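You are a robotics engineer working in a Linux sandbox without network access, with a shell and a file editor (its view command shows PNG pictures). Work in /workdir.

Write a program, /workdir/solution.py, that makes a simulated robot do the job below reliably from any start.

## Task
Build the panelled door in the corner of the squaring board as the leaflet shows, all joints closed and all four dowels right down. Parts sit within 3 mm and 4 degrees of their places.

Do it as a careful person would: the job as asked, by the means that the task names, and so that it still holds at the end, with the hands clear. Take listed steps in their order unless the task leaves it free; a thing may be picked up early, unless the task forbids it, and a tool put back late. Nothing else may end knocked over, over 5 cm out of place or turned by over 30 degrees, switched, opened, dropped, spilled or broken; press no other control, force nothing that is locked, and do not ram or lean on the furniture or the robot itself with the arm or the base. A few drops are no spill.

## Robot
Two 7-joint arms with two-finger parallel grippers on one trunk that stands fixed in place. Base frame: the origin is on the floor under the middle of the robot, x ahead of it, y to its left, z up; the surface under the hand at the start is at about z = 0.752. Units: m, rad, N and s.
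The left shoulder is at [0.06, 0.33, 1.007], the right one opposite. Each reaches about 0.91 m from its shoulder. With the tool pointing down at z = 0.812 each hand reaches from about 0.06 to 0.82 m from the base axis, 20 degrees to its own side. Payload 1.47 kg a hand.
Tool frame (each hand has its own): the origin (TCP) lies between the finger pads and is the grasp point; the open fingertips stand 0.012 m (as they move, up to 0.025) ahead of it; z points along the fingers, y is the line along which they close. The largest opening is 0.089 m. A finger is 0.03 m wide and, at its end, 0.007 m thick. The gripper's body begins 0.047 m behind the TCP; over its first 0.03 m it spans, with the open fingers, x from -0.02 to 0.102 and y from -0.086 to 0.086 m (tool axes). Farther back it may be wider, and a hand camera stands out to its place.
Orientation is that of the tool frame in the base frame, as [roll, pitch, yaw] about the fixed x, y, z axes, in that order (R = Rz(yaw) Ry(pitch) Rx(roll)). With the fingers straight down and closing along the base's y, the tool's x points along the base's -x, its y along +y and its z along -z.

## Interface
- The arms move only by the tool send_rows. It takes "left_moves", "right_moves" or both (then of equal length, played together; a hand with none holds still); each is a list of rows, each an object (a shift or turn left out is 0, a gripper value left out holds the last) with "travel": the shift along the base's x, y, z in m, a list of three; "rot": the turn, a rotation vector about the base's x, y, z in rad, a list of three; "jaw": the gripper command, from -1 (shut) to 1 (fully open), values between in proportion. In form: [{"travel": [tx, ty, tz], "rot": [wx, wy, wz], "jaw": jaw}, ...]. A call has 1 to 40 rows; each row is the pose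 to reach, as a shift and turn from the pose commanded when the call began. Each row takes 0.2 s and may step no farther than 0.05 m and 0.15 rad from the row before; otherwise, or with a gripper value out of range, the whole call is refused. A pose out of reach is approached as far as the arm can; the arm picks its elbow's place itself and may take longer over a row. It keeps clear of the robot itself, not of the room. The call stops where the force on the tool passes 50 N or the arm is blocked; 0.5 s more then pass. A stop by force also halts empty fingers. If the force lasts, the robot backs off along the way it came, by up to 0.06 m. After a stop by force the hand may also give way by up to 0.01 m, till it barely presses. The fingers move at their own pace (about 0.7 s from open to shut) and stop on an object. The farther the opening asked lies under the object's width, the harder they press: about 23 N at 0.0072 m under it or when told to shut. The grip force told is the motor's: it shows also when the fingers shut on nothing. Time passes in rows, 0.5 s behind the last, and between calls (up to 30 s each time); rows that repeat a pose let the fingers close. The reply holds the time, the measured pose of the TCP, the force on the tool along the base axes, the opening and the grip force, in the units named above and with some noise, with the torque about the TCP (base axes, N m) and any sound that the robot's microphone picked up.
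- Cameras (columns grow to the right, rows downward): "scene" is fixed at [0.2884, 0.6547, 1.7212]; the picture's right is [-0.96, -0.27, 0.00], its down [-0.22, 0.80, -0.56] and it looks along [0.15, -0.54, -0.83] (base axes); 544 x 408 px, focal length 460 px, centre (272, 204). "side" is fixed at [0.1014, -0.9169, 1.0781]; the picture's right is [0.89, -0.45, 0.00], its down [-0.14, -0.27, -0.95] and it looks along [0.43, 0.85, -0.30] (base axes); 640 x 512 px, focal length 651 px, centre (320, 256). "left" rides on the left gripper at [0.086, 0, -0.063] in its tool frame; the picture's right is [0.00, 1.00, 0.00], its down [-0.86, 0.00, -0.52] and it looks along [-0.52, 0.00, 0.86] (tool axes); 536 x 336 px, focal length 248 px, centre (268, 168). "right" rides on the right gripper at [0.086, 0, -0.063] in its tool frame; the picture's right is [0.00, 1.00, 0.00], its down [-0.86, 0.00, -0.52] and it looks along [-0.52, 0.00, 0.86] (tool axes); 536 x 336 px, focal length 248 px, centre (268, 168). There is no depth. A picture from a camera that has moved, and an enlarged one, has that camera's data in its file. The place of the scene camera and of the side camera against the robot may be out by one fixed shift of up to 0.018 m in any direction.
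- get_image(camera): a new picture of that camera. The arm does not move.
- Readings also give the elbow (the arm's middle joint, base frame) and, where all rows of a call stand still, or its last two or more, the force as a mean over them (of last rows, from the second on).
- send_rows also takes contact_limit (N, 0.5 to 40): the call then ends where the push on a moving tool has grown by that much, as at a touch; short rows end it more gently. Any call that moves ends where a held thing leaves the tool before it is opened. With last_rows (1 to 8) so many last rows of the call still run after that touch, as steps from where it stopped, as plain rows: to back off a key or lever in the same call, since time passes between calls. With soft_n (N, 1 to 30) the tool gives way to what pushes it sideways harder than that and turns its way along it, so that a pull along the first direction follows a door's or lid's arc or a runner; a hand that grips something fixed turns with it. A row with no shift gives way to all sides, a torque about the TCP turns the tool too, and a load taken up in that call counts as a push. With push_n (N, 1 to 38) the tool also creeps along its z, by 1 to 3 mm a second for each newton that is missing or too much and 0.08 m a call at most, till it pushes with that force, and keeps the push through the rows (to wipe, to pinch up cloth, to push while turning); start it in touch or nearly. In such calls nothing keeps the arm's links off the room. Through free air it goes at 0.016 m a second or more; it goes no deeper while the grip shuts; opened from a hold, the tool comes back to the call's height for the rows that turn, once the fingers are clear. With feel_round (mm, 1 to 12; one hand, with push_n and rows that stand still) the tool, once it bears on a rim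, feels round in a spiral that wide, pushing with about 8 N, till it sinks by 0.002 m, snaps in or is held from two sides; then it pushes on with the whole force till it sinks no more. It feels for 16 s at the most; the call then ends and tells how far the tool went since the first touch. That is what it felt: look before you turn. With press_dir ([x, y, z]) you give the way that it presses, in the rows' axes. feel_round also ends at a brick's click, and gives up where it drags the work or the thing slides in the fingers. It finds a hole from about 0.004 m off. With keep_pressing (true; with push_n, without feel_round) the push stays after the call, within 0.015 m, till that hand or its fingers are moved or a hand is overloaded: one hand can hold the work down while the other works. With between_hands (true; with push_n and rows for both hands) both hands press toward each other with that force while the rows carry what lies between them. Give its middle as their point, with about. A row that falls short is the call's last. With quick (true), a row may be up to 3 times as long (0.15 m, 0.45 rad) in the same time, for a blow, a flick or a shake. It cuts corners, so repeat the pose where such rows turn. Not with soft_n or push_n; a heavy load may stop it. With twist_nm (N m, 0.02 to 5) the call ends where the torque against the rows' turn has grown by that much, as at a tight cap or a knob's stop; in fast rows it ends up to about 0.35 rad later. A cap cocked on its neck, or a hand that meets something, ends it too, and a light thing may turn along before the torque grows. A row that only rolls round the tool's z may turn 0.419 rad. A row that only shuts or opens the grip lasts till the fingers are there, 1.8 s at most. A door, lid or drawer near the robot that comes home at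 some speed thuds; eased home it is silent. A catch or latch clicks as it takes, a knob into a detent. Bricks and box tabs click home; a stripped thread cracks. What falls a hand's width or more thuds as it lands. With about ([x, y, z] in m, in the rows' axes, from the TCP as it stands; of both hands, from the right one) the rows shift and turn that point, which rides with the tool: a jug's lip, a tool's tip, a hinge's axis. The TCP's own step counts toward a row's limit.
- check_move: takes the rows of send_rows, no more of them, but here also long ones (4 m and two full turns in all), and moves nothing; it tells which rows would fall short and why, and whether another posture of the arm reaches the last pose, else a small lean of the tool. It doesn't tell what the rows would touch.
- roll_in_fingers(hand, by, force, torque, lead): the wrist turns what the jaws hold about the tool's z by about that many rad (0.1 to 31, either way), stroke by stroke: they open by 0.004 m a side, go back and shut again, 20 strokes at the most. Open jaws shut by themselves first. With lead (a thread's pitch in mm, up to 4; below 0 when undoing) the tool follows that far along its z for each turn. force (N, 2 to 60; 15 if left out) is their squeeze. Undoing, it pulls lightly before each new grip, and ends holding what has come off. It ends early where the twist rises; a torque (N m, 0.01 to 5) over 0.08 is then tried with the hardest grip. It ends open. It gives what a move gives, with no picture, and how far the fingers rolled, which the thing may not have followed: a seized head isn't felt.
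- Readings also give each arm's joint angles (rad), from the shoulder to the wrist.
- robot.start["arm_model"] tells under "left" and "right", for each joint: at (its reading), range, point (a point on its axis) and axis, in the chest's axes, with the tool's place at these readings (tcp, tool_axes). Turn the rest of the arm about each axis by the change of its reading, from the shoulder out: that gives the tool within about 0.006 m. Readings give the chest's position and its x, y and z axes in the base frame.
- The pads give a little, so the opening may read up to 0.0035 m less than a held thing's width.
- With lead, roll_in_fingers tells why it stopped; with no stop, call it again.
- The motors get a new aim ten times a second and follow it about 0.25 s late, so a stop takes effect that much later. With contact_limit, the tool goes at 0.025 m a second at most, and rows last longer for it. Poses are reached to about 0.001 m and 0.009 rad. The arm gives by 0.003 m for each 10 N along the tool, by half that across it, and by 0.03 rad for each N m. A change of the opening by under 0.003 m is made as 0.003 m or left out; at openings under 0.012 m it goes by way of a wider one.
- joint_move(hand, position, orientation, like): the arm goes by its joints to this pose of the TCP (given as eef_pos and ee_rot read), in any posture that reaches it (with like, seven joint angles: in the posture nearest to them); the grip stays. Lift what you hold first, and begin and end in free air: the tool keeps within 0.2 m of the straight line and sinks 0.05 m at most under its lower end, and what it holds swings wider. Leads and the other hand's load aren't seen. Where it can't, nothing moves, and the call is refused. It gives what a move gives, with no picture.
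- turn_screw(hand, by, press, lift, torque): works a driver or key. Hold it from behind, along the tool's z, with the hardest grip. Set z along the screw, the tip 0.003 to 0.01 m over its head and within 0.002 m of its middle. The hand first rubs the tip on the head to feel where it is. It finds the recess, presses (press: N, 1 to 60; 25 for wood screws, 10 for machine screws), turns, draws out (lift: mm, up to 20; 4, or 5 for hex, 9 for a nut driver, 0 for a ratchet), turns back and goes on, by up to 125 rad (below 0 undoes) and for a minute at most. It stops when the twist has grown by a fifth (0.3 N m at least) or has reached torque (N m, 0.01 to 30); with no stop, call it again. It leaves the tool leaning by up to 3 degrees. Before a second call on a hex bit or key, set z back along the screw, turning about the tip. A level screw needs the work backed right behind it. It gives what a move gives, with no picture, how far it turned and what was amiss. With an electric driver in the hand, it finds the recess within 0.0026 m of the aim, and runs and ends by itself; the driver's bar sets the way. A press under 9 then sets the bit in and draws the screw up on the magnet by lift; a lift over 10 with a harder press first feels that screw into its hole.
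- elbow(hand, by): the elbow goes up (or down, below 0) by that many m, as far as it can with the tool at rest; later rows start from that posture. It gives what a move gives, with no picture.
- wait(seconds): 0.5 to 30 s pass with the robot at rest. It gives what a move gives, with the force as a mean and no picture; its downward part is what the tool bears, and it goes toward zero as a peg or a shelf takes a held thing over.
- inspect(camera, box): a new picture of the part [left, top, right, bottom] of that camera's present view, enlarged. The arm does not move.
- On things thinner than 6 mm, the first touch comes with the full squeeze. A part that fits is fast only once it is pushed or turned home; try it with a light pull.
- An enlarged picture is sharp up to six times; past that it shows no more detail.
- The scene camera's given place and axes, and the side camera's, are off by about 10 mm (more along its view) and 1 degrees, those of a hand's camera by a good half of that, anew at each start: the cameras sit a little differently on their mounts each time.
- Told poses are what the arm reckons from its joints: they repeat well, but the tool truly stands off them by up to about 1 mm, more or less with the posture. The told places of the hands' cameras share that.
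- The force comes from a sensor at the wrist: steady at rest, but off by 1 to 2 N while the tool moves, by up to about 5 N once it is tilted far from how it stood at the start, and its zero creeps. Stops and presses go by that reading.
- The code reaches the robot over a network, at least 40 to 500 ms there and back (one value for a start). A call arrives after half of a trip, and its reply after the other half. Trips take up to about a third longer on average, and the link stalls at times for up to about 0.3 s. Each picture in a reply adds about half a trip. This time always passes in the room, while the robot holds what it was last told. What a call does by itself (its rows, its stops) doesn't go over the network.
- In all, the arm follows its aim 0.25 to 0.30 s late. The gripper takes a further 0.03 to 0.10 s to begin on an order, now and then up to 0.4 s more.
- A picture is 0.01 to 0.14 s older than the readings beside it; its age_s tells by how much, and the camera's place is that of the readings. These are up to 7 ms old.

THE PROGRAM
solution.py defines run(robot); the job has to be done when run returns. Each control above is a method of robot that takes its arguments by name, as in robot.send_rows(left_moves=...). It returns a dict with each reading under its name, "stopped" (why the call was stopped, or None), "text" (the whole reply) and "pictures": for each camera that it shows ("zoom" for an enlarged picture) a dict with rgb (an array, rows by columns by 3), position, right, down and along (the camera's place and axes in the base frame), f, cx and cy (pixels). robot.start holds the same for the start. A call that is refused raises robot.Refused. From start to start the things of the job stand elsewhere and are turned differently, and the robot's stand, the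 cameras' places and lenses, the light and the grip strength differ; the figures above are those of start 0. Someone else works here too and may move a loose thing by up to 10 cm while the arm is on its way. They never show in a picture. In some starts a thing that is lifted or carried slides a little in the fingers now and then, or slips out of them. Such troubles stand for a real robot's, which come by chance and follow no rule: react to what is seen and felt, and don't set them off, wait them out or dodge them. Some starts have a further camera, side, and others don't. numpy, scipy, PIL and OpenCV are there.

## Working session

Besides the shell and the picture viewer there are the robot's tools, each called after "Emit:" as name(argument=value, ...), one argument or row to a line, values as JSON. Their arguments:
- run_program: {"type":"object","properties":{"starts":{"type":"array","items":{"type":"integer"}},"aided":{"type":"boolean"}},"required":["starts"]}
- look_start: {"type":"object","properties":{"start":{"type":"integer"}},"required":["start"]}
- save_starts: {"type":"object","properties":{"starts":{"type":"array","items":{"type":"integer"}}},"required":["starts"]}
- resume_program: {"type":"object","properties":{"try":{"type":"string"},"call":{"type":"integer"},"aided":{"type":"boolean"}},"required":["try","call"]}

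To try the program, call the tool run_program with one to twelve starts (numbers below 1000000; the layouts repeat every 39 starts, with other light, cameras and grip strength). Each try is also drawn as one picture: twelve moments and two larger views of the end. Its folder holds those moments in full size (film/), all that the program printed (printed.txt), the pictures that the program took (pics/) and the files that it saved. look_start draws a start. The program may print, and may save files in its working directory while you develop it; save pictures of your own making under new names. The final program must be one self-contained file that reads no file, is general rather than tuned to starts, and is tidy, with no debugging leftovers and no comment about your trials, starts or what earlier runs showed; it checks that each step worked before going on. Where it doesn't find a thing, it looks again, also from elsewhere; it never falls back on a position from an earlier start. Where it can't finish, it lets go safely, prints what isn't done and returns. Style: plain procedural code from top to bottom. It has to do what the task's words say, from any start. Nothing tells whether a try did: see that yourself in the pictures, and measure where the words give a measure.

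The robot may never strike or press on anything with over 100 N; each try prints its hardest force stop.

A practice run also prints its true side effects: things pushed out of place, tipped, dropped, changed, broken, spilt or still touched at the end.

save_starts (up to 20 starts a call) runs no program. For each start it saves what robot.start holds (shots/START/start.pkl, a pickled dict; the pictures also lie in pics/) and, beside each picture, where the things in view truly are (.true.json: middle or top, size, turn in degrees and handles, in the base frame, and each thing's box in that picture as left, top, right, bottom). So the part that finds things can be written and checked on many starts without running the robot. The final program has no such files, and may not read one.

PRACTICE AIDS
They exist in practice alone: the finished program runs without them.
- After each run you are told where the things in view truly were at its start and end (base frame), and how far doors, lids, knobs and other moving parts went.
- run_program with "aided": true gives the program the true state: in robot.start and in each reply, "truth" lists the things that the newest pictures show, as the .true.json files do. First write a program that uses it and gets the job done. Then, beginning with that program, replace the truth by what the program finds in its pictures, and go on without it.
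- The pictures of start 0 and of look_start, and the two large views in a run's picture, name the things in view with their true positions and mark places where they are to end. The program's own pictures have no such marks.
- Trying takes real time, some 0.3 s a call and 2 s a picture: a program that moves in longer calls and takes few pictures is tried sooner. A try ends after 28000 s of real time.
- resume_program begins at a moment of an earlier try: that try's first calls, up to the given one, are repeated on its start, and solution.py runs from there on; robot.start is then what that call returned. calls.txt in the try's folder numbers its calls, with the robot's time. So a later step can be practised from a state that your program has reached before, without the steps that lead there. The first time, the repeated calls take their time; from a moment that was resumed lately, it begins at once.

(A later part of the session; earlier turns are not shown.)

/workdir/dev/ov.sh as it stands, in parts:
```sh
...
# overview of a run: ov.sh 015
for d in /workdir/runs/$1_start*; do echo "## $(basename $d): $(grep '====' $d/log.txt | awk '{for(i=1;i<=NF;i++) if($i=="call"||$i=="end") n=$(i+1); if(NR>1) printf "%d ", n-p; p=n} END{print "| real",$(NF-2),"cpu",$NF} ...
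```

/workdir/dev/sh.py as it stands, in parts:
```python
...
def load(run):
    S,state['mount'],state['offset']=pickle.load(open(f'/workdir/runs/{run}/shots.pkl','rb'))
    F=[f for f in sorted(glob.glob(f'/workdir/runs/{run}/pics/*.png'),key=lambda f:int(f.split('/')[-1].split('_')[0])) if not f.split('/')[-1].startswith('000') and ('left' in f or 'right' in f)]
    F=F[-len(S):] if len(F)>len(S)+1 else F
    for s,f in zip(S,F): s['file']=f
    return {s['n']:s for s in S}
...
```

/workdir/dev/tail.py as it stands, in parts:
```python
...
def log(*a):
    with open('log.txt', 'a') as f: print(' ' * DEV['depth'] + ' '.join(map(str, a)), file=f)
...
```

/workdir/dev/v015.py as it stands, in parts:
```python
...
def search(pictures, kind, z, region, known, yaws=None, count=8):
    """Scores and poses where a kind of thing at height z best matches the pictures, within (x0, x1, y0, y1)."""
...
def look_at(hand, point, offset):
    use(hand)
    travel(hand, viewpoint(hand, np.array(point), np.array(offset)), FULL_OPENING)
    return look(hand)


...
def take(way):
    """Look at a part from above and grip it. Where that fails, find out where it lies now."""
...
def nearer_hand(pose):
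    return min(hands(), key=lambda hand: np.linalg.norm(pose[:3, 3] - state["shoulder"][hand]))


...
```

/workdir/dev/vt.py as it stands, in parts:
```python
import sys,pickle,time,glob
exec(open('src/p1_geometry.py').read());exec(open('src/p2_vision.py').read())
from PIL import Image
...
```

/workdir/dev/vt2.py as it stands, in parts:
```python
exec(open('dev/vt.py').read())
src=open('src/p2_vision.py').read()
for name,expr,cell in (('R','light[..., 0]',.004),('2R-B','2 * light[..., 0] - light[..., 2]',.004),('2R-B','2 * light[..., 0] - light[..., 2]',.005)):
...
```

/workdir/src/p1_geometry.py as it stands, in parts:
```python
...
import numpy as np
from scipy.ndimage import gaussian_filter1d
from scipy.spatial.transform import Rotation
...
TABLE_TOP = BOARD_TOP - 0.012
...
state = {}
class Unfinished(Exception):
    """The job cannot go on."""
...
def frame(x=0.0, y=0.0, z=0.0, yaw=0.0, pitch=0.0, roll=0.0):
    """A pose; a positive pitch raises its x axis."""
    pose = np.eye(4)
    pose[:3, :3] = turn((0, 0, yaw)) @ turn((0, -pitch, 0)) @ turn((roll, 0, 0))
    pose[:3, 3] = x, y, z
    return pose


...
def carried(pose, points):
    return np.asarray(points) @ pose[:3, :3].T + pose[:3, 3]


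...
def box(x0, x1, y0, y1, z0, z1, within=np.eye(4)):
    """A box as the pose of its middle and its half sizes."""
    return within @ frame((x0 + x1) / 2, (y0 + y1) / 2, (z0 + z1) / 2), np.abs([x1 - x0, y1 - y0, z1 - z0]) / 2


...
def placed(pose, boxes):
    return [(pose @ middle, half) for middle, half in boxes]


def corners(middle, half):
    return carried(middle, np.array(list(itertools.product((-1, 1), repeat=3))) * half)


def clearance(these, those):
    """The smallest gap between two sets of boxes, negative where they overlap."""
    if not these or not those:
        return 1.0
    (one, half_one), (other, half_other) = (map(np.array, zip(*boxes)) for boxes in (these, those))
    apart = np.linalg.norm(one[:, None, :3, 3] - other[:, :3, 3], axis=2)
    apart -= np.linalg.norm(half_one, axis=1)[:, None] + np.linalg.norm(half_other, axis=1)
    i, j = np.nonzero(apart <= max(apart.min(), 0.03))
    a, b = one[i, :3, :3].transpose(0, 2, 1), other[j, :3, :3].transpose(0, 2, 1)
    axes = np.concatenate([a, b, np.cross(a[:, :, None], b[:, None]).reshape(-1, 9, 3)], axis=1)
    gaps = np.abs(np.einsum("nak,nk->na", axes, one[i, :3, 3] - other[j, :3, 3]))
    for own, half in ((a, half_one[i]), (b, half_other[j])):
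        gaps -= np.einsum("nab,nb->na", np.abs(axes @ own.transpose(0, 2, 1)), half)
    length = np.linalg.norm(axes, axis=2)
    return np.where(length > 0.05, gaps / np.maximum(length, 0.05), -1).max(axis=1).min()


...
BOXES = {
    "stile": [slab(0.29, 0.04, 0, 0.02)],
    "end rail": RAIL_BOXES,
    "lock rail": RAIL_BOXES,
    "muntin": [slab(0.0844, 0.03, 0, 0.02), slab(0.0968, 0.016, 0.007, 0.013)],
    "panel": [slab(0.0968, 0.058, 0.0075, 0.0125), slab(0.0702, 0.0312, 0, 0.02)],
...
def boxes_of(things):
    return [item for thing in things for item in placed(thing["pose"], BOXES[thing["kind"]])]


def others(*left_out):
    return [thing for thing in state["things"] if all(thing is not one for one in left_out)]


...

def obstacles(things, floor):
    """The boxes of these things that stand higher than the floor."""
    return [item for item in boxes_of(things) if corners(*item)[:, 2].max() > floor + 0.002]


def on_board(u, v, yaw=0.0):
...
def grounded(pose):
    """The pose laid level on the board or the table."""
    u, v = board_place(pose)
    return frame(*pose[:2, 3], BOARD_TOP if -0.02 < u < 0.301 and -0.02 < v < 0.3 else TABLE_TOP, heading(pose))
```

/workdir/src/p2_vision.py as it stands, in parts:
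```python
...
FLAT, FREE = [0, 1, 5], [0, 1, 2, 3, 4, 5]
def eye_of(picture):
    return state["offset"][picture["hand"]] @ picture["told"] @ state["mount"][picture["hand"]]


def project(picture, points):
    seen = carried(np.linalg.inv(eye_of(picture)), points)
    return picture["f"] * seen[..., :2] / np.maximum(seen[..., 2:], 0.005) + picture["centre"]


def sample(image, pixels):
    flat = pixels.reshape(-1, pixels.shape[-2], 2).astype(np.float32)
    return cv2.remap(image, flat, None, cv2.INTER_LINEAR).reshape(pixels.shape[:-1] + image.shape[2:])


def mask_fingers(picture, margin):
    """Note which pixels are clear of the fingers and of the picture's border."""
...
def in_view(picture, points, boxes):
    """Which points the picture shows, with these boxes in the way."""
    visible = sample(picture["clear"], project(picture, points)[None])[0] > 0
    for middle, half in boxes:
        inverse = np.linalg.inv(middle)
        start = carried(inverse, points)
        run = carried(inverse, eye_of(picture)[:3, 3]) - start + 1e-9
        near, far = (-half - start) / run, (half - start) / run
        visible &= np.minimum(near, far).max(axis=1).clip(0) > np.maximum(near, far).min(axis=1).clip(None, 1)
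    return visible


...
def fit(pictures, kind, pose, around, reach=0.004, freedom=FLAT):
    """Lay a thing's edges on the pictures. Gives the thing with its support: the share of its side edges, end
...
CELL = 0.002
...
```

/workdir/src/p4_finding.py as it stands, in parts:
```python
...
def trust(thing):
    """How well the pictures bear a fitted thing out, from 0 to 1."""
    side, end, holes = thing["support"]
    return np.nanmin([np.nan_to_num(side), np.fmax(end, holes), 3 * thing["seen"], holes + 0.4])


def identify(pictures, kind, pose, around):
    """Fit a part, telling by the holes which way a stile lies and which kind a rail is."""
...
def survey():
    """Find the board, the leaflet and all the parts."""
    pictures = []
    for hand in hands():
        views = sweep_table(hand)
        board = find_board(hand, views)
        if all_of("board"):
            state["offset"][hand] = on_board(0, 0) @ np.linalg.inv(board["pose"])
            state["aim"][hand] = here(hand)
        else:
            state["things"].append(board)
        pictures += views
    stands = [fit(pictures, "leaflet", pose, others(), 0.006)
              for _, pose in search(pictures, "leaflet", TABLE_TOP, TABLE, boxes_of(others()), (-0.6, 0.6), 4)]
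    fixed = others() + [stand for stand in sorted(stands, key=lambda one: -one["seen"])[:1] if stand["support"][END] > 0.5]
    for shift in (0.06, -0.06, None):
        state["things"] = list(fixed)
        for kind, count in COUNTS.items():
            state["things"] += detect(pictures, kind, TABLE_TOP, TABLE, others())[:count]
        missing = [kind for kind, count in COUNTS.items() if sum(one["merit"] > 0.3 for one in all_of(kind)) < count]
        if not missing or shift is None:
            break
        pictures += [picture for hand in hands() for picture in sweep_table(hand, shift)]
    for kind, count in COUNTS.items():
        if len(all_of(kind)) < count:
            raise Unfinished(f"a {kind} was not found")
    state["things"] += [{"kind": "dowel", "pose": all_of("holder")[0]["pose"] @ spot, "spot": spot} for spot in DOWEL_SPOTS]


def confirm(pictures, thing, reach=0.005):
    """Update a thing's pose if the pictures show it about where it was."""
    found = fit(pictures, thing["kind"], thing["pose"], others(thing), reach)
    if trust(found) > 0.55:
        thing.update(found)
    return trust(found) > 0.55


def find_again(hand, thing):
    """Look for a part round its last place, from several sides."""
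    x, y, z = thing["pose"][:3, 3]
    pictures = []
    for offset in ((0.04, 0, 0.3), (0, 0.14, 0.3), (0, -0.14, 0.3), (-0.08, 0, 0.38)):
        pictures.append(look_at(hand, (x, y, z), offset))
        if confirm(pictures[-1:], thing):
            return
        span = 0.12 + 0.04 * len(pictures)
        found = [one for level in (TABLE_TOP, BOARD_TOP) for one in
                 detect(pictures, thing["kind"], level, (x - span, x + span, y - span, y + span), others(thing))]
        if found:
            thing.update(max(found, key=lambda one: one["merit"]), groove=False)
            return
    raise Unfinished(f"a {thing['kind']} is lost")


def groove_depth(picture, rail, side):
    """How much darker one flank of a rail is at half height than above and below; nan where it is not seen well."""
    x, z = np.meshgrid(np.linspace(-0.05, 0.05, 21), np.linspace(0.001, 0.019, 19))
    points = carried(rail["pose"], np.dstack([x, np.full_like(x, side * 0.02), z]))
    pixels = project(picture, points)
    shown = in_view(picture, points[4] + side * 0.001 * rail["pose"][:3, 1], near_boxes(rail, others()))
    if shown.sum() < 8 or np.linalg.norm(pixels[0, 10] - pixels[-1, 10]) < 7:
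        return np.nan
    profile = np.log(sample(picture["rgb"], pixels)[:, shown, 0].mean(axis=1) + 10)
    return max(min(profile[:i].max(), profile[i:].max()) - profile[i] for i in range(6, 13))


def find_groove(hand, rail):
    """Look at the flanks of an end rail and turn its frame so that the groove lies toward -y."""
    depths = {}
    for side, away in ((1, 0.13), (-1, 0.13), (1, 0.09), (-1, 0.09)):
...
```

```bash
cd /workdir && f() { sed 's/ F \[/ [/; s/ j3,5,7 [-0-9. ]* t / t /; s/stopped in row \([0-9]*\) ([a-z]* hand): the force on the tool changed.*/STOP\1/' | cut -c1-170; }; sed -n '/==== step 12/,$p' runs/015_start7/log.txt | grep -v " J \|picture" | f | head -80; for s in 2 3 4 5 6 7 8 9; do echo $s $(grep -A16 '>carry' runs/015_start$s/log.txt | grep confirm | grep -v "(.* 740.0 " | sed 's/.*moved \([0-9.]*\).*/\1/'); done
```

```text
==== step 12 the dowels after call 515 real 1203 cpu 57
>take_dowel left dowel cost 0.7 shift 0 z 57.1 ypr [0. 0. 0.] open 24 from (746.7 398.6 746.0 9.3) to B(177.0 270.0 0.0 150.0)
 #518 r 2 L (330.0 -520.4 1006.9 0.1) [-0.6, -0.8, -0.9] w 0.0888 0.1 t 913.0 
 #520 l 2 L (746.8 398.4 903.1 9.1) [-0.3, 1.6, 0.3] w 0.0888 0.0 t 918.5 
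 confirm True holder (767.9 424.4 740.0 9.4) moved 3.0 [1.   0.58  nan] 0.73 truth-est(-3.0 -1.0 0.0 -90 tilt 0)
 #523 l 2 L (749.8 399.2 837.7 9.7) [0.0, 1.7, 0.3] w 0.0244 0.2 t 922.3 
 #524 l 1 L5 (749.4 399.1 802.6 9.8) [-0.3, 1.7, 0.4] w 0.0244 0.1 t 924.6 
 #525 l 1 L (749.7 399.1 803.1 9.8) [-0.3, 1.7, 0.5] w 0.01 27.8 t 926.0 
<take_dowel True
>drop_in 
 #526 l 1 L (748.9 399.2 835.8 9.7) [-0.4, 1.8, -1.0] w 0.01 28.2 t 927.1 
 #527 l 20 L B(176.6 270.5 97.7 150.2) [-0.2, 2.1, 0.5] w 0.01 26.9 t 932.1 
 #530 l 1 L B(176.9 269.2 84.1 150.2) [0.1, 1.9, 0.0] w 0.01 28.7 t 935.2 
 #531 l 8 L5 B(177.3 270.8 57.0 150.2) [-1.0, 1.8, 3.5] w 0.01 27.5 t 937.6 
 #532 l 1 L B(177.3 269.7 55.1 149.8) [-0.4, 1.8, 0.1] w 0.0196 0.0 t 938.9 
 #533 l 2 L B(177.1 270.2 105.4 149.6) [-0.1, 1.6, -0.1] w 0.0196 0.1 t 940.2 
>press_down 
 #534 l 1 L B(177.3 270.1 100.2 149.8) [-0.2, 1.7, 0.5] w 0.0012 0.0 t 941.2 
 #535 l 8 L6 B(176.7 270.7 75.5 149.8) [0.0, 1.6, 0.4] w 0.0 0.2 t 944.1 STOP8
 #536 l 1 L B(177.5 268.8 114.3 150.3) [-0.1, 1.9, 0.0] w 0.0016 0.0 t 945.6 
<press_down 1.0
>take_dowel left dowel cost 1.3 shift -12 z 53.7 ypr [  0. -30.   0.] open 24 from (793.2 406.3 746.0 9.4) to B(25.0 270.0 0.0 150.0)
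 #538 l 2 L (731.7 396.1 886.2 9.5) [-0.2, 2.2, 0.3] w 0.0888 0.1 t 949.9 
 confirm True holder (764.2 424.7 740.0 9.0) moved 3.7 [ 1.  1. nan] 1.0 truth-est(-0.4 -1.7 0.0 -90 tilt 0)
 #541 l 2 L (759.8 401.5 830.1 9.0) [-0.2, 2.1, 0.2] w 0.0236 0.1 t 953.6 
 #542 l 1 L5 (777.2 404.4 800.2 9.0) [-0.2, 2.2, 0.4] w 0.0236 0.0 t 955.8 
 #543 l 1 L (777.4 404.2 799.8 9.0) [0.0, 2.1, 0.3] w 0.01 27.8 t 957.1 
<take_dowel True
>drop_in 
 #544 l 1 L (776.4 404.2 832.2 9.0) [-0.4, 2.5, -0.3] w 0.01 27.5 t 958.1 
 #545 l 19 L B(35.2 264.1 94.7 149.9) [0.3, 2.2, 0.4] w 0.01 27.3 t 963.0 
 #548 l 1 L B(35.4 263.7 80.6 150.2) [0.2, 2.1, 0.3] w 0.01 27.8 t 966.6 
 #549 l 8 L5 B(35.2 264.0 53.2 150.2) [0.2, 1.7, 0.8] w 0.01 27.9 t 969.4 STOP8
 #550 l 1 L B(35.3 264.0 53.0 150.2) [0.0, 2.3, 0.4] w 0.02 0.0 t 970.7 
 #551 l 2 L B(57.0 251.7 96.3 150.3) [0.2, 2.2, 0.1] w 0.02 0.1 t 972.7 
>press_down 
 #552 l 1 L B(36.6 264.3 96.1 149.9) [0.0, 1.8, 0.3] w 0.0016 0.0 t 974.3 
 #553 l 8 L6 B(35.5 264.2 73.2 149.9) [-0.5, 1.9, 0.9] w 0.0 22.1 t 977.1 STOP8
 #554 l 1 L B(36.6 263.9 111.0 150.0) [0.4, 2.0, 0.7] w 0.002 0.1 t 978.5 stopped in row 1 (left hand): the held thing left the tool; the commanded pose is now the measur
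<press_down 2.0
>take_dowel left dowel cost 0.0 shift 0 z 57.1 ypr [0. 0. 0.] open 24 from (739.0 443.0 746.0 9.0) to B(177.0 20.0 0.0 150.0)
 #556 l 2 L (739.1 442.9 902.8 8.9) [-0.2, 1.9, 0.3] w 0.0884 0.1 t 982.5 
 confirm False holder (767.3 424.5 740.0 9.1) moved 3.1 [1.   0.52  nan] 0.73 truth-est(-3.5 -0.9 0.0 -90 tilt 0)
 >find_again ('left', 'holder', '(764.2 424.7 740.0 9.0)')
  #560 l 2 L (754.0 424.4 946.3 -0.2) [-0.1, 2.0, 0.5] w 0.0884 0.0 t 987.5 
  confirm True holder (764.3 425.4 740.0 9.1) moved 0.7 [ 1.  1. nan] 1.0 truth-est(-0.7 -2.3 0.0 -90 tilt 0)
 <find_again ('(764.3 425.4 740.0 9.1)', 'truth-est(-0.7 -2.3 0.0 -90 tilt 0)')
 #563 l 4 L (739.1 443.9 837.4 9.4) [-0.5, 1.6, -0.1] w 0.0244 0.0 t 991.3 
 #564 l 1 L5 (739.3 443.3 802.9 9.4) [-0.2, 1.8, 0.4] w 0.024 0.1 t 993.5 
 #565 l 1 L (739.2 443.5 802.8 9.4) [-0.2, 2.0, 0.5] w 0.01 27.6 t 995.0 
<take_dowel True
>drop_in 
 #566 l 1 L (739.7 443.5 836.9 9.4) [-0.3, 1.9, 0.2] w 0.01 27.6 t 996.8 
 #567 l 14 L B(176.8 20.1 96.8 150.4) [-0.2, 1.8, 0.3] w 0.01 28.4 t 1001.3 
 #570 l 1 L B(176.3 19.8 84.4 149.6) [0.0, 1.8, 0.1] w 0.01 28.3 t 1004.2 
 #571 l 8 L5 B(176.5 19.6 56.2 149.6) [-0.1, 1.7, 0.9] w 0.01 28.0 t 1007.0 STOP8
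 #572 l 1 L B(176.6 19.6 56.1 149.6) [0.0, 1.8, 0.4] w 0.0196 0.1 t 1008.3 
 #573 l 2 L B(176.6 19.7 105.1 149.6) [-0.2, 2.0, 0.2] w 0.0196 0.1 t 1009.5 
>press_down 
 #574 l 1 L B(177.4 19.7 99.4 150.2) [-0.3, 1.7, 0.5] w 0.0012 0.0 t 1011.1 
 #575 l 8 L6 B(176.8 20.2 75.4 150.2) [0.0, 1.9, 1.2] w 0.0012 0.0 t 1013.8 STOP8
 #576 l 1 L B(177.2 19.6 114.3 150.2) [-0.1, 2.0, 0.3] w 0.0012 0.1 t 1015.0 
<press_down 0.9
>take_dowel left dowel cost 0.4 shift -4 z 56.7 ypr [  0. -10.   0.] open 24 from (782.6 450.6 746.0 9.1) to B(25.0 20.0 0.0 150.0)
 #578 l 2 L (761.2 447.7 901.5 9.2) [0.1, 1.7, 0.3] w 0.0888 0.1 t 1019.0 
 confirm True holder (763.7 426.0 740.0 8.2) moved 0.9 [ 1.  1. nan] 1.0 truth-est(-0.0 -2.0 0.0 -90 tilt 0)
 #581 l 2 L (773.4 448.8 837.9 8.2) [0.0, 1.6, 0.8] w 0.0236 0.0 t 1022.2 
 #582 l 1 L5 (778.3 449.9 802.4 8.2) [0.1, 1.9, 0.2] w 0.0236 0.1 t 1024.4 
 #583 l 1 L (778.4 449.9 802.7 8.2) [0.1, 1.8, 0.4] w 0.01 27.4 t 1025.7 
<take_dowel True
>drop_in 
 #584 l 1 L (778.7 450.0 836.6 8.2) [0.1, 1.9, 0.6] w 0.01 28.6 t 1027.5 
 #585 l 13 L B(27.8 17.6 95.9 150.1) [-0.1, 1.8, 0.5] w 0.01 28.0 t 1031.8 
 #588 l 1 L B(28.9 18.5 83.9 149.8) [-0.2, 2.0, 0.2] w 0.01 28.2 t 1034.8 
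 #589 l 8 L5 B(29.0 18.1 56.0 149.8) [0.3, 1.8, 0.9] w 0.01 27.9 t 1037.6 STOP8
 #590 l 1 L B(29.1 18.1 55.9 149.8) [0.0, 2.0, 0.3] w 0.0196 0.1 t 1038.8 
 #591 l 2 L B(36.3 13.8 105.3 149.8) [0.0, 2.0, 0.5] w 0.0196 0.0 t 1040.2 
>press_down 
 #592 l 1 L B(28.5 17.8 99.2 149.9) [0.2, 1.8, 0.3] w 0.0012 0.0 t 1041.8 
 #593 l 8 L6 B(27.7 18.4 75.6 149.9) [0.1, 1.7, 1.0] w 0.0 22.0 t 1044.6 STOP8
2 0.7 0.3 0.9 1.0 0.0 1.4 0.2 0.6 0.1 0.4 0.1 0.6 0.4 0.9 0.2 0.7 0.3 0.4 0.2 1.2
3 0.4 0.3 1.2 0.5 0.6 0.5 0.0 1.2 0.2 0.8 0.1 0.9 0.1 1.0 0.5 1.1 0.1 1.2 0.1 1.1
4 1.0 0.8 0.0 0.6 0.4 0.5 0.3 0.7 0.1 0.5 0.1 0.3 0.6 1.3 0.1 1.2 0.2 0.6 0.2 1.3
5 1.4 0.7 0.1 1.7 1.1 0.8 0.1 0.6 0.1 0.4 0.0 1.3 0.3 0.7 0.2 0.9 0.1 0.9 0.1 1.1
6 0.9 0.1 0.2 1.7 0.5 1.0 0.2 0.9 0.2 1.4 0.3 1.7 0.6 0.9 0.1 1.7 0.4 0.9 0.2 1.0
7 0.7 0.5 0.2 0.8 0.7 0.7 0.2 0.4 0.2 0.4 0.1 0.4 0.3 0.6 0.4 1.1 0.2 0.3 0.1 2.1
8 1.2 1.1 0.3 0.6 0.1 0.4 0.9 0.3 0.5 1.0 0.1 0.7 0.4 0.8 0.1 0.4 0.6 0.4 0.4 2.0
9 0.5 0.8 0.1 0.6 0.4 1.0 0.1 0.4 0.4 0.2 0.2 1.2 0.1 0.4 0.3 1.0 0.1 3.1 2.6 0.6 0.4 0.4
```

```bash
cd /workdir && cat > dev/slide.py <<'E'
import re,sys,glob
for d in sorted(glob.glob('/workdir/runs/%s_start*'%sys.argv[1])):
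    L=open(d+'/log.txt').read().split('\n');out=[];z=None
    for i,l in enumerate(L):
        m=re.search(r'>take.* z ([\d.]+) ypr',l)
        if m: z=float(m[1])
        m=re.search(r'(L3|\d L5) B\([-\d.]+ [-\d.]+ ([-\d.]+) .* w 0.0(\d+) (\d+)',l)
        if m and (m[1]=='L3' or m[3].startswith(('1','09'))) and int(m[4])>5: out.append('%.0f'%(float(m[2])-z))
    print(d[-7:],' '.join(out))
E
python dev/slide.py 015; python dev/slide.py 014; grep -n "picture" runs/015_start7/log.txt | tail -10; python dev/sh.py 015_start7 1 522 529 540 547 569 587
```

```text
_start2 -0 -0 -0 0 0 -0 0 0 0 0 1 -0 0 -0 -0
_start3 0 0 -1 -0 -0 0 0 0 -0 0 0 0 -0 0 0 -0
_start4 -0 0 -0 -0 1 -0 0 -0 1 -0 -0 -0 0 -0 -0
_start5 1 0 -0 1 -0 -0 -0 0 -0 0 0 20 -0 -0 -0 -0
_start6 -0 0 0 1 -0 -0 0 -0 0 -0 -0 0 -0 -1 0
_start7 -0 0 0 0 0 -0 0 -0 0 0 0 -0 -0 -1 -1
_start8 0 0 1 -0 1 0 0 -0 -1 0 0 -0 -0 0 -0 -0
_start9 -0 -0 -0 0 -0 -0 -0 -0 0 0 0 -0 -0 -0 -0
_start0 -1 0 0 0 1 -0 -0 0 0 1 0 -0 -1 -0 -0 0
_start1 -0 -0 2 0 0 -0 -0 0 0 3 -0 0 -0 0 -0 0
619:#515 picture right
628: #522 picture left
637: #529 picture left
650: #540 picture left
659: #547 picture left
672: #558 picture left
677:  #562 picture left
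687: #569 picture left
700: #580 picture left
709: #587 picture left
```

View /tmp/a.png

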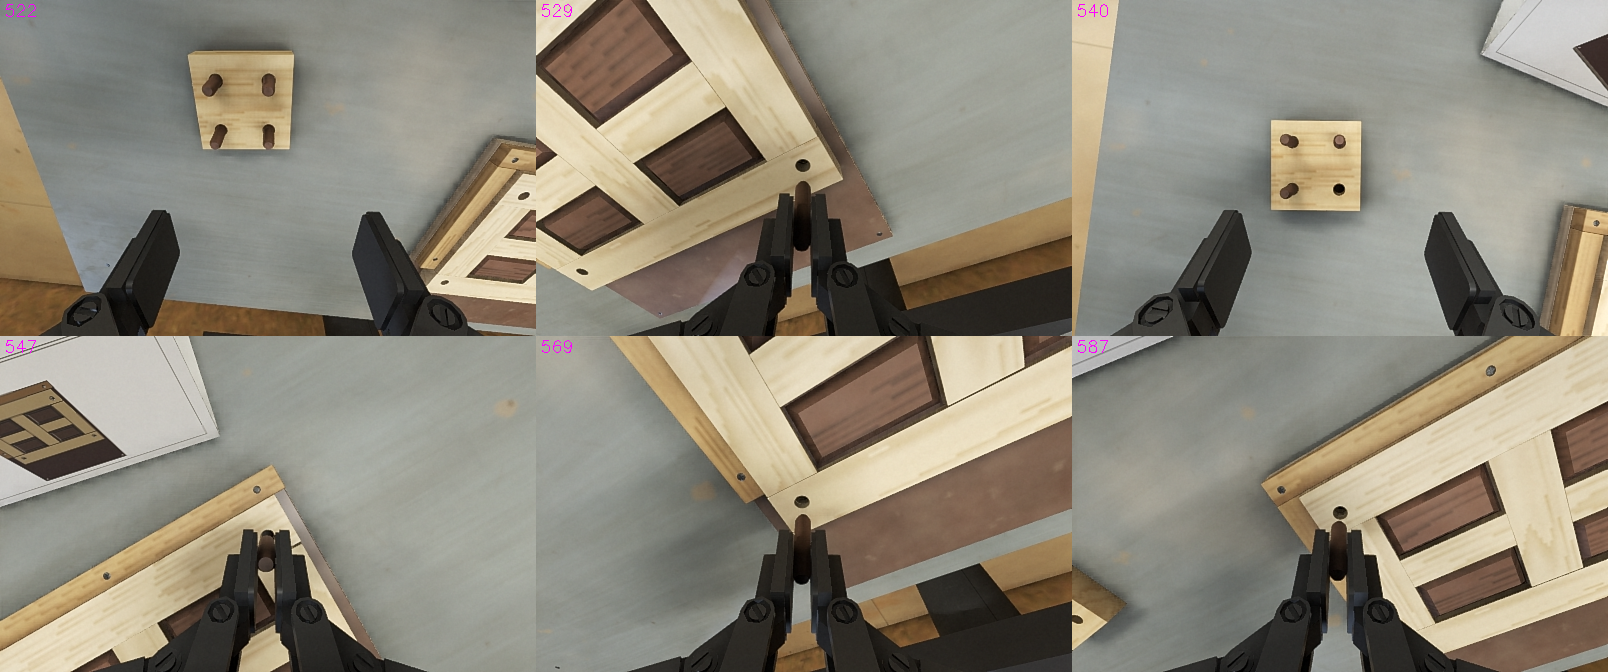

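```bash
cd /workdir && python - <<'E'
import pickle
S,_,_=pickle.load(open('runs/015_start7/shots.pkl','rb'))
s=[s for s in S if s['n']==547][0]
seen=set()
for t in s['truth']:
    if t['name'] not in seen: print(t); seen.add(t['name'])
E
python dev/sh.py 015_start7 2 515 >/dev/null; python - <<'E'
from PIL import Image
import glob
im=Image.open('/tmp/a.png');print(im.size)
E
```

```text
{'name': 'door stile', 'centre': [0.726, 0.0, 0.762], 'size': [0.29, 0.04, 0.02], 'yaw': -90.0, 'tilt': 0, 'foot_top_z': [0.752, 0.772]}
{'name': 'end rail', 'centre': [0.645, 0.125, 0.762], 'size': [0.04, 0.178, 0.02], 'yaw': -90.0, 'tilt': 0, 'foot_top_z': [0.752, 0.772]}
{'name': 'short muntin', 'centre': [0.646, 0.063, 0.762], 'size': [0.097, 0.03, 0.02], 'yaw': -90.0, 'tilt': 0, 'foot_top_z': [0.752, 0.772]}
{'name': 'raised panel', 'centre': [0.684, 0.063, 0.762], 'size': [0.097, 0.058, 0.02], 'yaw': -90.0, 'tilt': 0, 'foot_top_z': [0.752, 0.772]}
{'name': 'lock rail', 'centre': [0.645, 0.001, 0.762], 'size': [0.04, 0.178, 0.02], 'yaw': 90.0, 'tilt': 0, 'foot_top_z': [0.752, 0.772]}
{'name': 'walnut dowel', 'centre': [0.739, 0.441, 0.771], 'size': [0.01, 0.01, 0.05], 'yaw': -81.0, 'tilt': 0, 'foot_top_z': [0.746, 0.796]}
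{'name': 'leaflet', 'centre': [0.95, 0.055, 0.873], 'size': [0.42, 0.193, 0.265], 'yaw': -102.0, 'tilt': 0, 'foot_top_z': [0.74, 1.005]}
(1072, 672)
```

View /tmp/a.png

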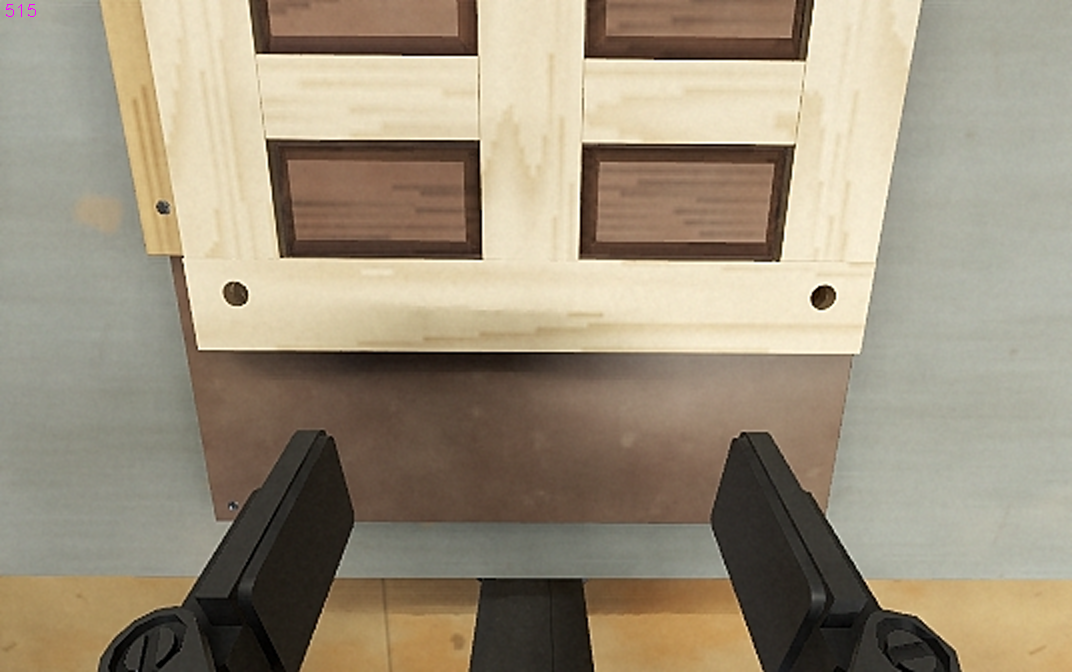

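```bash
cd /workdir && python - <<'E'
p='src/p1_geometry.py';s=open(p).read()
s=s.replace("from scipy.ndimage import gaussian_filter1d","from scipy.ndimage import gaussian_filter1d, label")
s=s.replace('''def clearance(these, those):''','''def lowest(boxes):
    return min(middle[2, 3] - np.abs(middle[2, :3]) @ half for middle, half in boxes)


def clearance(these, those):''')
s=s.replace('''kinds]



def obstacles''','''kinds]


def obstacles''')
s=s.replace('''    return [item for item in boxes_of(things) if corners(*item)[:, 2].max() > floor + 0.002]
''','''    return [(middle, half) for middle, half in boxes_of(things)
            if middle[2, 3] + np.abs(middle[2, :3]) @ half > floor + 0.002]


def surface(x, y):
    """The height of the table, or of the flat thing that lies on it, at a place."""
    plumb = [box(x, x, y, y, 0, 2)]
    return max([TABLE_TOP] + [thing["pose"][2, 3] + top for thing in state["things"] if thing["kind"] not in ("dowel", "leaflet")
                              for item in BOXES[thing["kind"]] for top in [item[0][2, 3] + item[1][2]]
                              if clearance(plumb, placed(thing["pose"], [item])) < 0.004])
''')
open(p,'w').write(s)

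p='src/p2_vision.py';s=open(p).read()
s+='''

def darkness(picture, points):
    """How much darker than their surroundings these points look; only narrow things count."""
    away = np.linalg.norm(points.mean(axis=0) - eye_of(picture)[:3, 3])
    brush = cv2.getStructuringElement(cv2.MORPH_ELLIPSE, (int(0.026 * picture["f"] / away) | 1,) * 2)
    light = np.log(cv2.GaussianBlur(picture["rgb"][..., 0], (0, 0), 0.7) + 10)
    column, row = np.round(project(picture, points)).astype(int).T
    return cv2.morphologyEx(light, cv2.MORPH_BLACKHAT, brush)[row.clip(0, len(light) - 1), column.clip(0, light.shape[1] - 1)]


def dark_bodies(pictures, x, y, span, boxes):
    """The clouds of points round a place, clear of the boxes, that look dark from all sides; the largest first."""
    steps = np.arange(-span, span, CELL)
    grid = np.stack(np.meshgrid(x + steps, y + steps, TABLE_TOP + np.arange(0.005, 0.085, CELL), indexing="ij"), axis=3)
    cells = np.nonzero(darkness(pictures[0], grid.reshape(-1, 3)) > 0.2)[0]
    for middle, half in boxes:
        cells = cells[(np.abs(carried(np.linalg.inv(middle), grid.reshape(-1, 3)[cells])) - half).max(axis=1) > 0.0045]
    views = np.zeros(len(cells))
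    for picture in pictures:
        if len(cells):
            shown = in_view(picture, grid.reshape(-1, 3)[cells], boxes)
            keep = ~shown | (darkness(picture, grid.reshape(-1, 3)[cells]) > 0.2)
            cells, views = cells[keep], (views + shown)[keep]
    solid = np.zeros(grid.shape[:3], bool)
    solid.flat[cells[views >= 3]] = True
    labels, count = label(solid)
    return [grid[labels == 1 + k] for k in np.argsort(-np.bincount(labels[solid] - 1, minlength=count))[:5]]
'''
s=s.replace('''def sample(image, pixels):
    flat = pixels.reshape(-1, pixels.shape[-2], 2).astype(np.float32)
    return cv2.remap(image, flat, None, cv2.INTER_LINEAR).reshape(pixels.shape[:-1] + image.shape[2:])
''','''def sample(image, pixels):
    flat = pixels.reshape(-1, 2).astype(np.float32)
    sheet = np.pad(flat, ((0, -len(flat) % 256), (0, 0))).reshape(-1, 256, 2)
    values = cv2.remap(image, sheet, None, cv2.INTER_LINEAR).reshape(-1, *image.shape[2:])
    return values[:len(flat)].reshape(pixels.shape[:-1] + image.shape[2:])
''')
s=s.replace('''project(picture, points)[None])[0] > 0''','''project(picture, points)) > 0''')
s=s.replace('''    column, row = np.round(project(picture, points)).astype(int).T
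    return cv2.morphologyEx(light, cv2.MORPH_BLACKHAT, brush)[row.clip(0, len(light) - 1), column.clip(0, light.shape[1] - 1)]
''','''    return sample(cv2.morphologyEx(light, cv2.MORPH_BLACKHAT, brush), project(picture, points))
''')
open(p,'w').write(s)

p='src/p4_finding.py';s=open(p).read()
old=s[s.index('def confirm('):s.index('def groove_depth(')]
new='''def confirm(pictures, thing, reach=0.005):
    """Update a thing's pose if the pictures show it about where it was."""
    found = max((fit(pictures, thing["kind"], thing["pose"], others(thing), span) for span in (reach, 0.002)), key=trust)
    if trust(found) > 0.55:
        thing.update(found)
    return trust(found) > 0.55


def detect_askew(pictures, thing, region):
    """Where the pictures show a part that may lie on other things or lean on them; None where they do not."""
    kind, around = thing["kind"], others(thing)
    length, width, _ = 2 * BOXES[kind][0][1]
    slants = [frame(pitch=0.018 * a / length, roll=0.012 * b / width) for a, b in ((0, 0), (1, 0), (-1, 0), (0, 1), (0, -1))]
    found = []
    for z in TABLE_TOP + np.array([0, 0.01, 0.02, 0.032]):
        poses = [pose for _, pose in search(pictures[:1], kind, z, region, obstacles(around, z + 0.02))
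                 if not any(np.linalg.norm((one["pose"] - pose)[:2, 3]) < 0.015 for one in around)]
        for pose, slant in itertools.product(poses[:3], slants):
            one = fit(pictures, kind, pose @ slant, around, 0.007, FREE)
            one = fit(pictures, kind, one["pose"], around, 0.004, FREE) if one["seen"] > 0.25 else one
            if trust(one) > 0.5 and clearance(boxes_of([one]), boxes_of(around)) > -0.004:
                found.append(one)
        if any(trust(one) > 0.8 for one in found):
            break
    if not found:
        return None
    pose = max(found, key=lambda one: one["seen"] * trust(one))["pose"]
    rim = corners(*BOXES[kind][0])
    level = np.abs(carried(pose, rim) - carried(grounded(pose), rim)).max() < 0.0035
    return identify(pictures, kind, grounded(pose) if level else pose, around)["pose"]


def find_again(hand, thing):
    """Look for a part round its last place, from several sides. Gives the pictures."""
    x, y, z = grounded(thing["pose"])[:3, 3]
    for span, height in ((0.14, 0.28), (0.25, 0.38)):
        pictures = [look_at(hand, (x, y, z), (*offset, height)) for offset in ((0.04, 0), (0, 0.15), (0, -0.15))]
        if confirm(pictures, thing) and trust(thing) > 0.8:
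            return pictures
        pose = detect_askew(pictures, thing, (x - span, x + span, y - span, y + span))
        if pose is not None:
            thing.update(pose=pose, groove=False)
            return pictures
    raise Unfinished(f"the {thing['kind']} is lost")


def dowel_pose(cloud):
    """The pose of the dowel that a cloud of points shows, standing, lying or leaning; None where it shows none."""
    middle = cloud.mean(axis=0)
    axis = np.linalg.svd(cloud - middle, full_matrices=False)[2][0]
    axis *= np.sign(axis[2]) or 1
    low, high = np.percentile((cloud - middle) @ axis, (1, 99))
    thickness = np.linalg.norm(np.cross(cloud - middle, axis), axis=1).mean()
    if len(cloud) < 60 or not 0.015 < high - low < 0.07 or thickness > 0.008:
        return None
    if axis[2] > 0.95:
        return frame(*middle[:2], surface(*middle[:2]))
    middle += axis * (low + high) / 2
    if high - low < 0.035:
        return None
    if axis[2] < 0.12:
        middle[2], axis[2] = surface(*middle[:2]) + 0.005, 0
    return frame(*middle - 0.025 * axis, np.arctan2(axis[1], axis[0]), -np.arccos(axis[2]))


def spot_dowel(hand, dowel, x, y):
    """Look for a dowel round a place, from all sides. Gives its pose, or None."""
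    boxes, point = boxes_of(others(dowel)), (x, y, surface(x, y))
    offsets = ((0.04, 0, 0.27), (0.11, 0.11, 0.18), (-0.11, 0.11, 0.18), (-0.11, -0.11, 0.18), (0.11, -0.11, 0.18))
    poses = map(dowel_pose, dark_bodies([look_at(hand, point, offset) for offset in offsets], x, y, 0.15, boxes))
    return next((pose for pose in poses if pose is not None), None)


def find_dowel(dowel):
    """Look for a dowel in widening circles round its last place."""
    for shift in ((0, 0), (0, 0.2), (0, -0.2), (-0.18, 0), (0.18, 0), (-0.18, 0.2), (-0.18, -0.2), (0.18, 0.2), (0.18, -0.2)):
        x, y = np.clip(dowel["pose"][:2, 3] + shift, (0.38, -0.65), (0.85, 0.65))
        pose = spot_dowel(nearer_hand(frame(x, y)), dowel, x, y)
        if pose is not None and np.linalg.norm(pose[:2, 3] - (x, y)) > 0.07:
            pose = spot_dowel(nearer_hand(pose), dowel, *pose[:2, 3])
        if pose is not None:
            dowel["pose"] = pose
            return
    raise Unfinished("a dowel is lost")


'''
s=s.replace(old,new)
s=s.replace('''f"a {kind} was not found"''','''f"not every {kind} was found"''')
open(p,'w').write(s)
E
grep -n "nearer_hand" src/*.py
```

```text
src/p4_finding.py:175:        pose = spot_dowel(nearer_hand(frame(x, y)), dowel, x, y)
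src/p4_finding.py:177:            pose = spot_dowel(nearer_hand(pose), dowel, *pose[:2, 3])
src/p5_handling.py:145:def nearer_hand(pose):
src/p5_handling.py:161:            find_groove(nearer_hand(thing["pose"]), thing)
```

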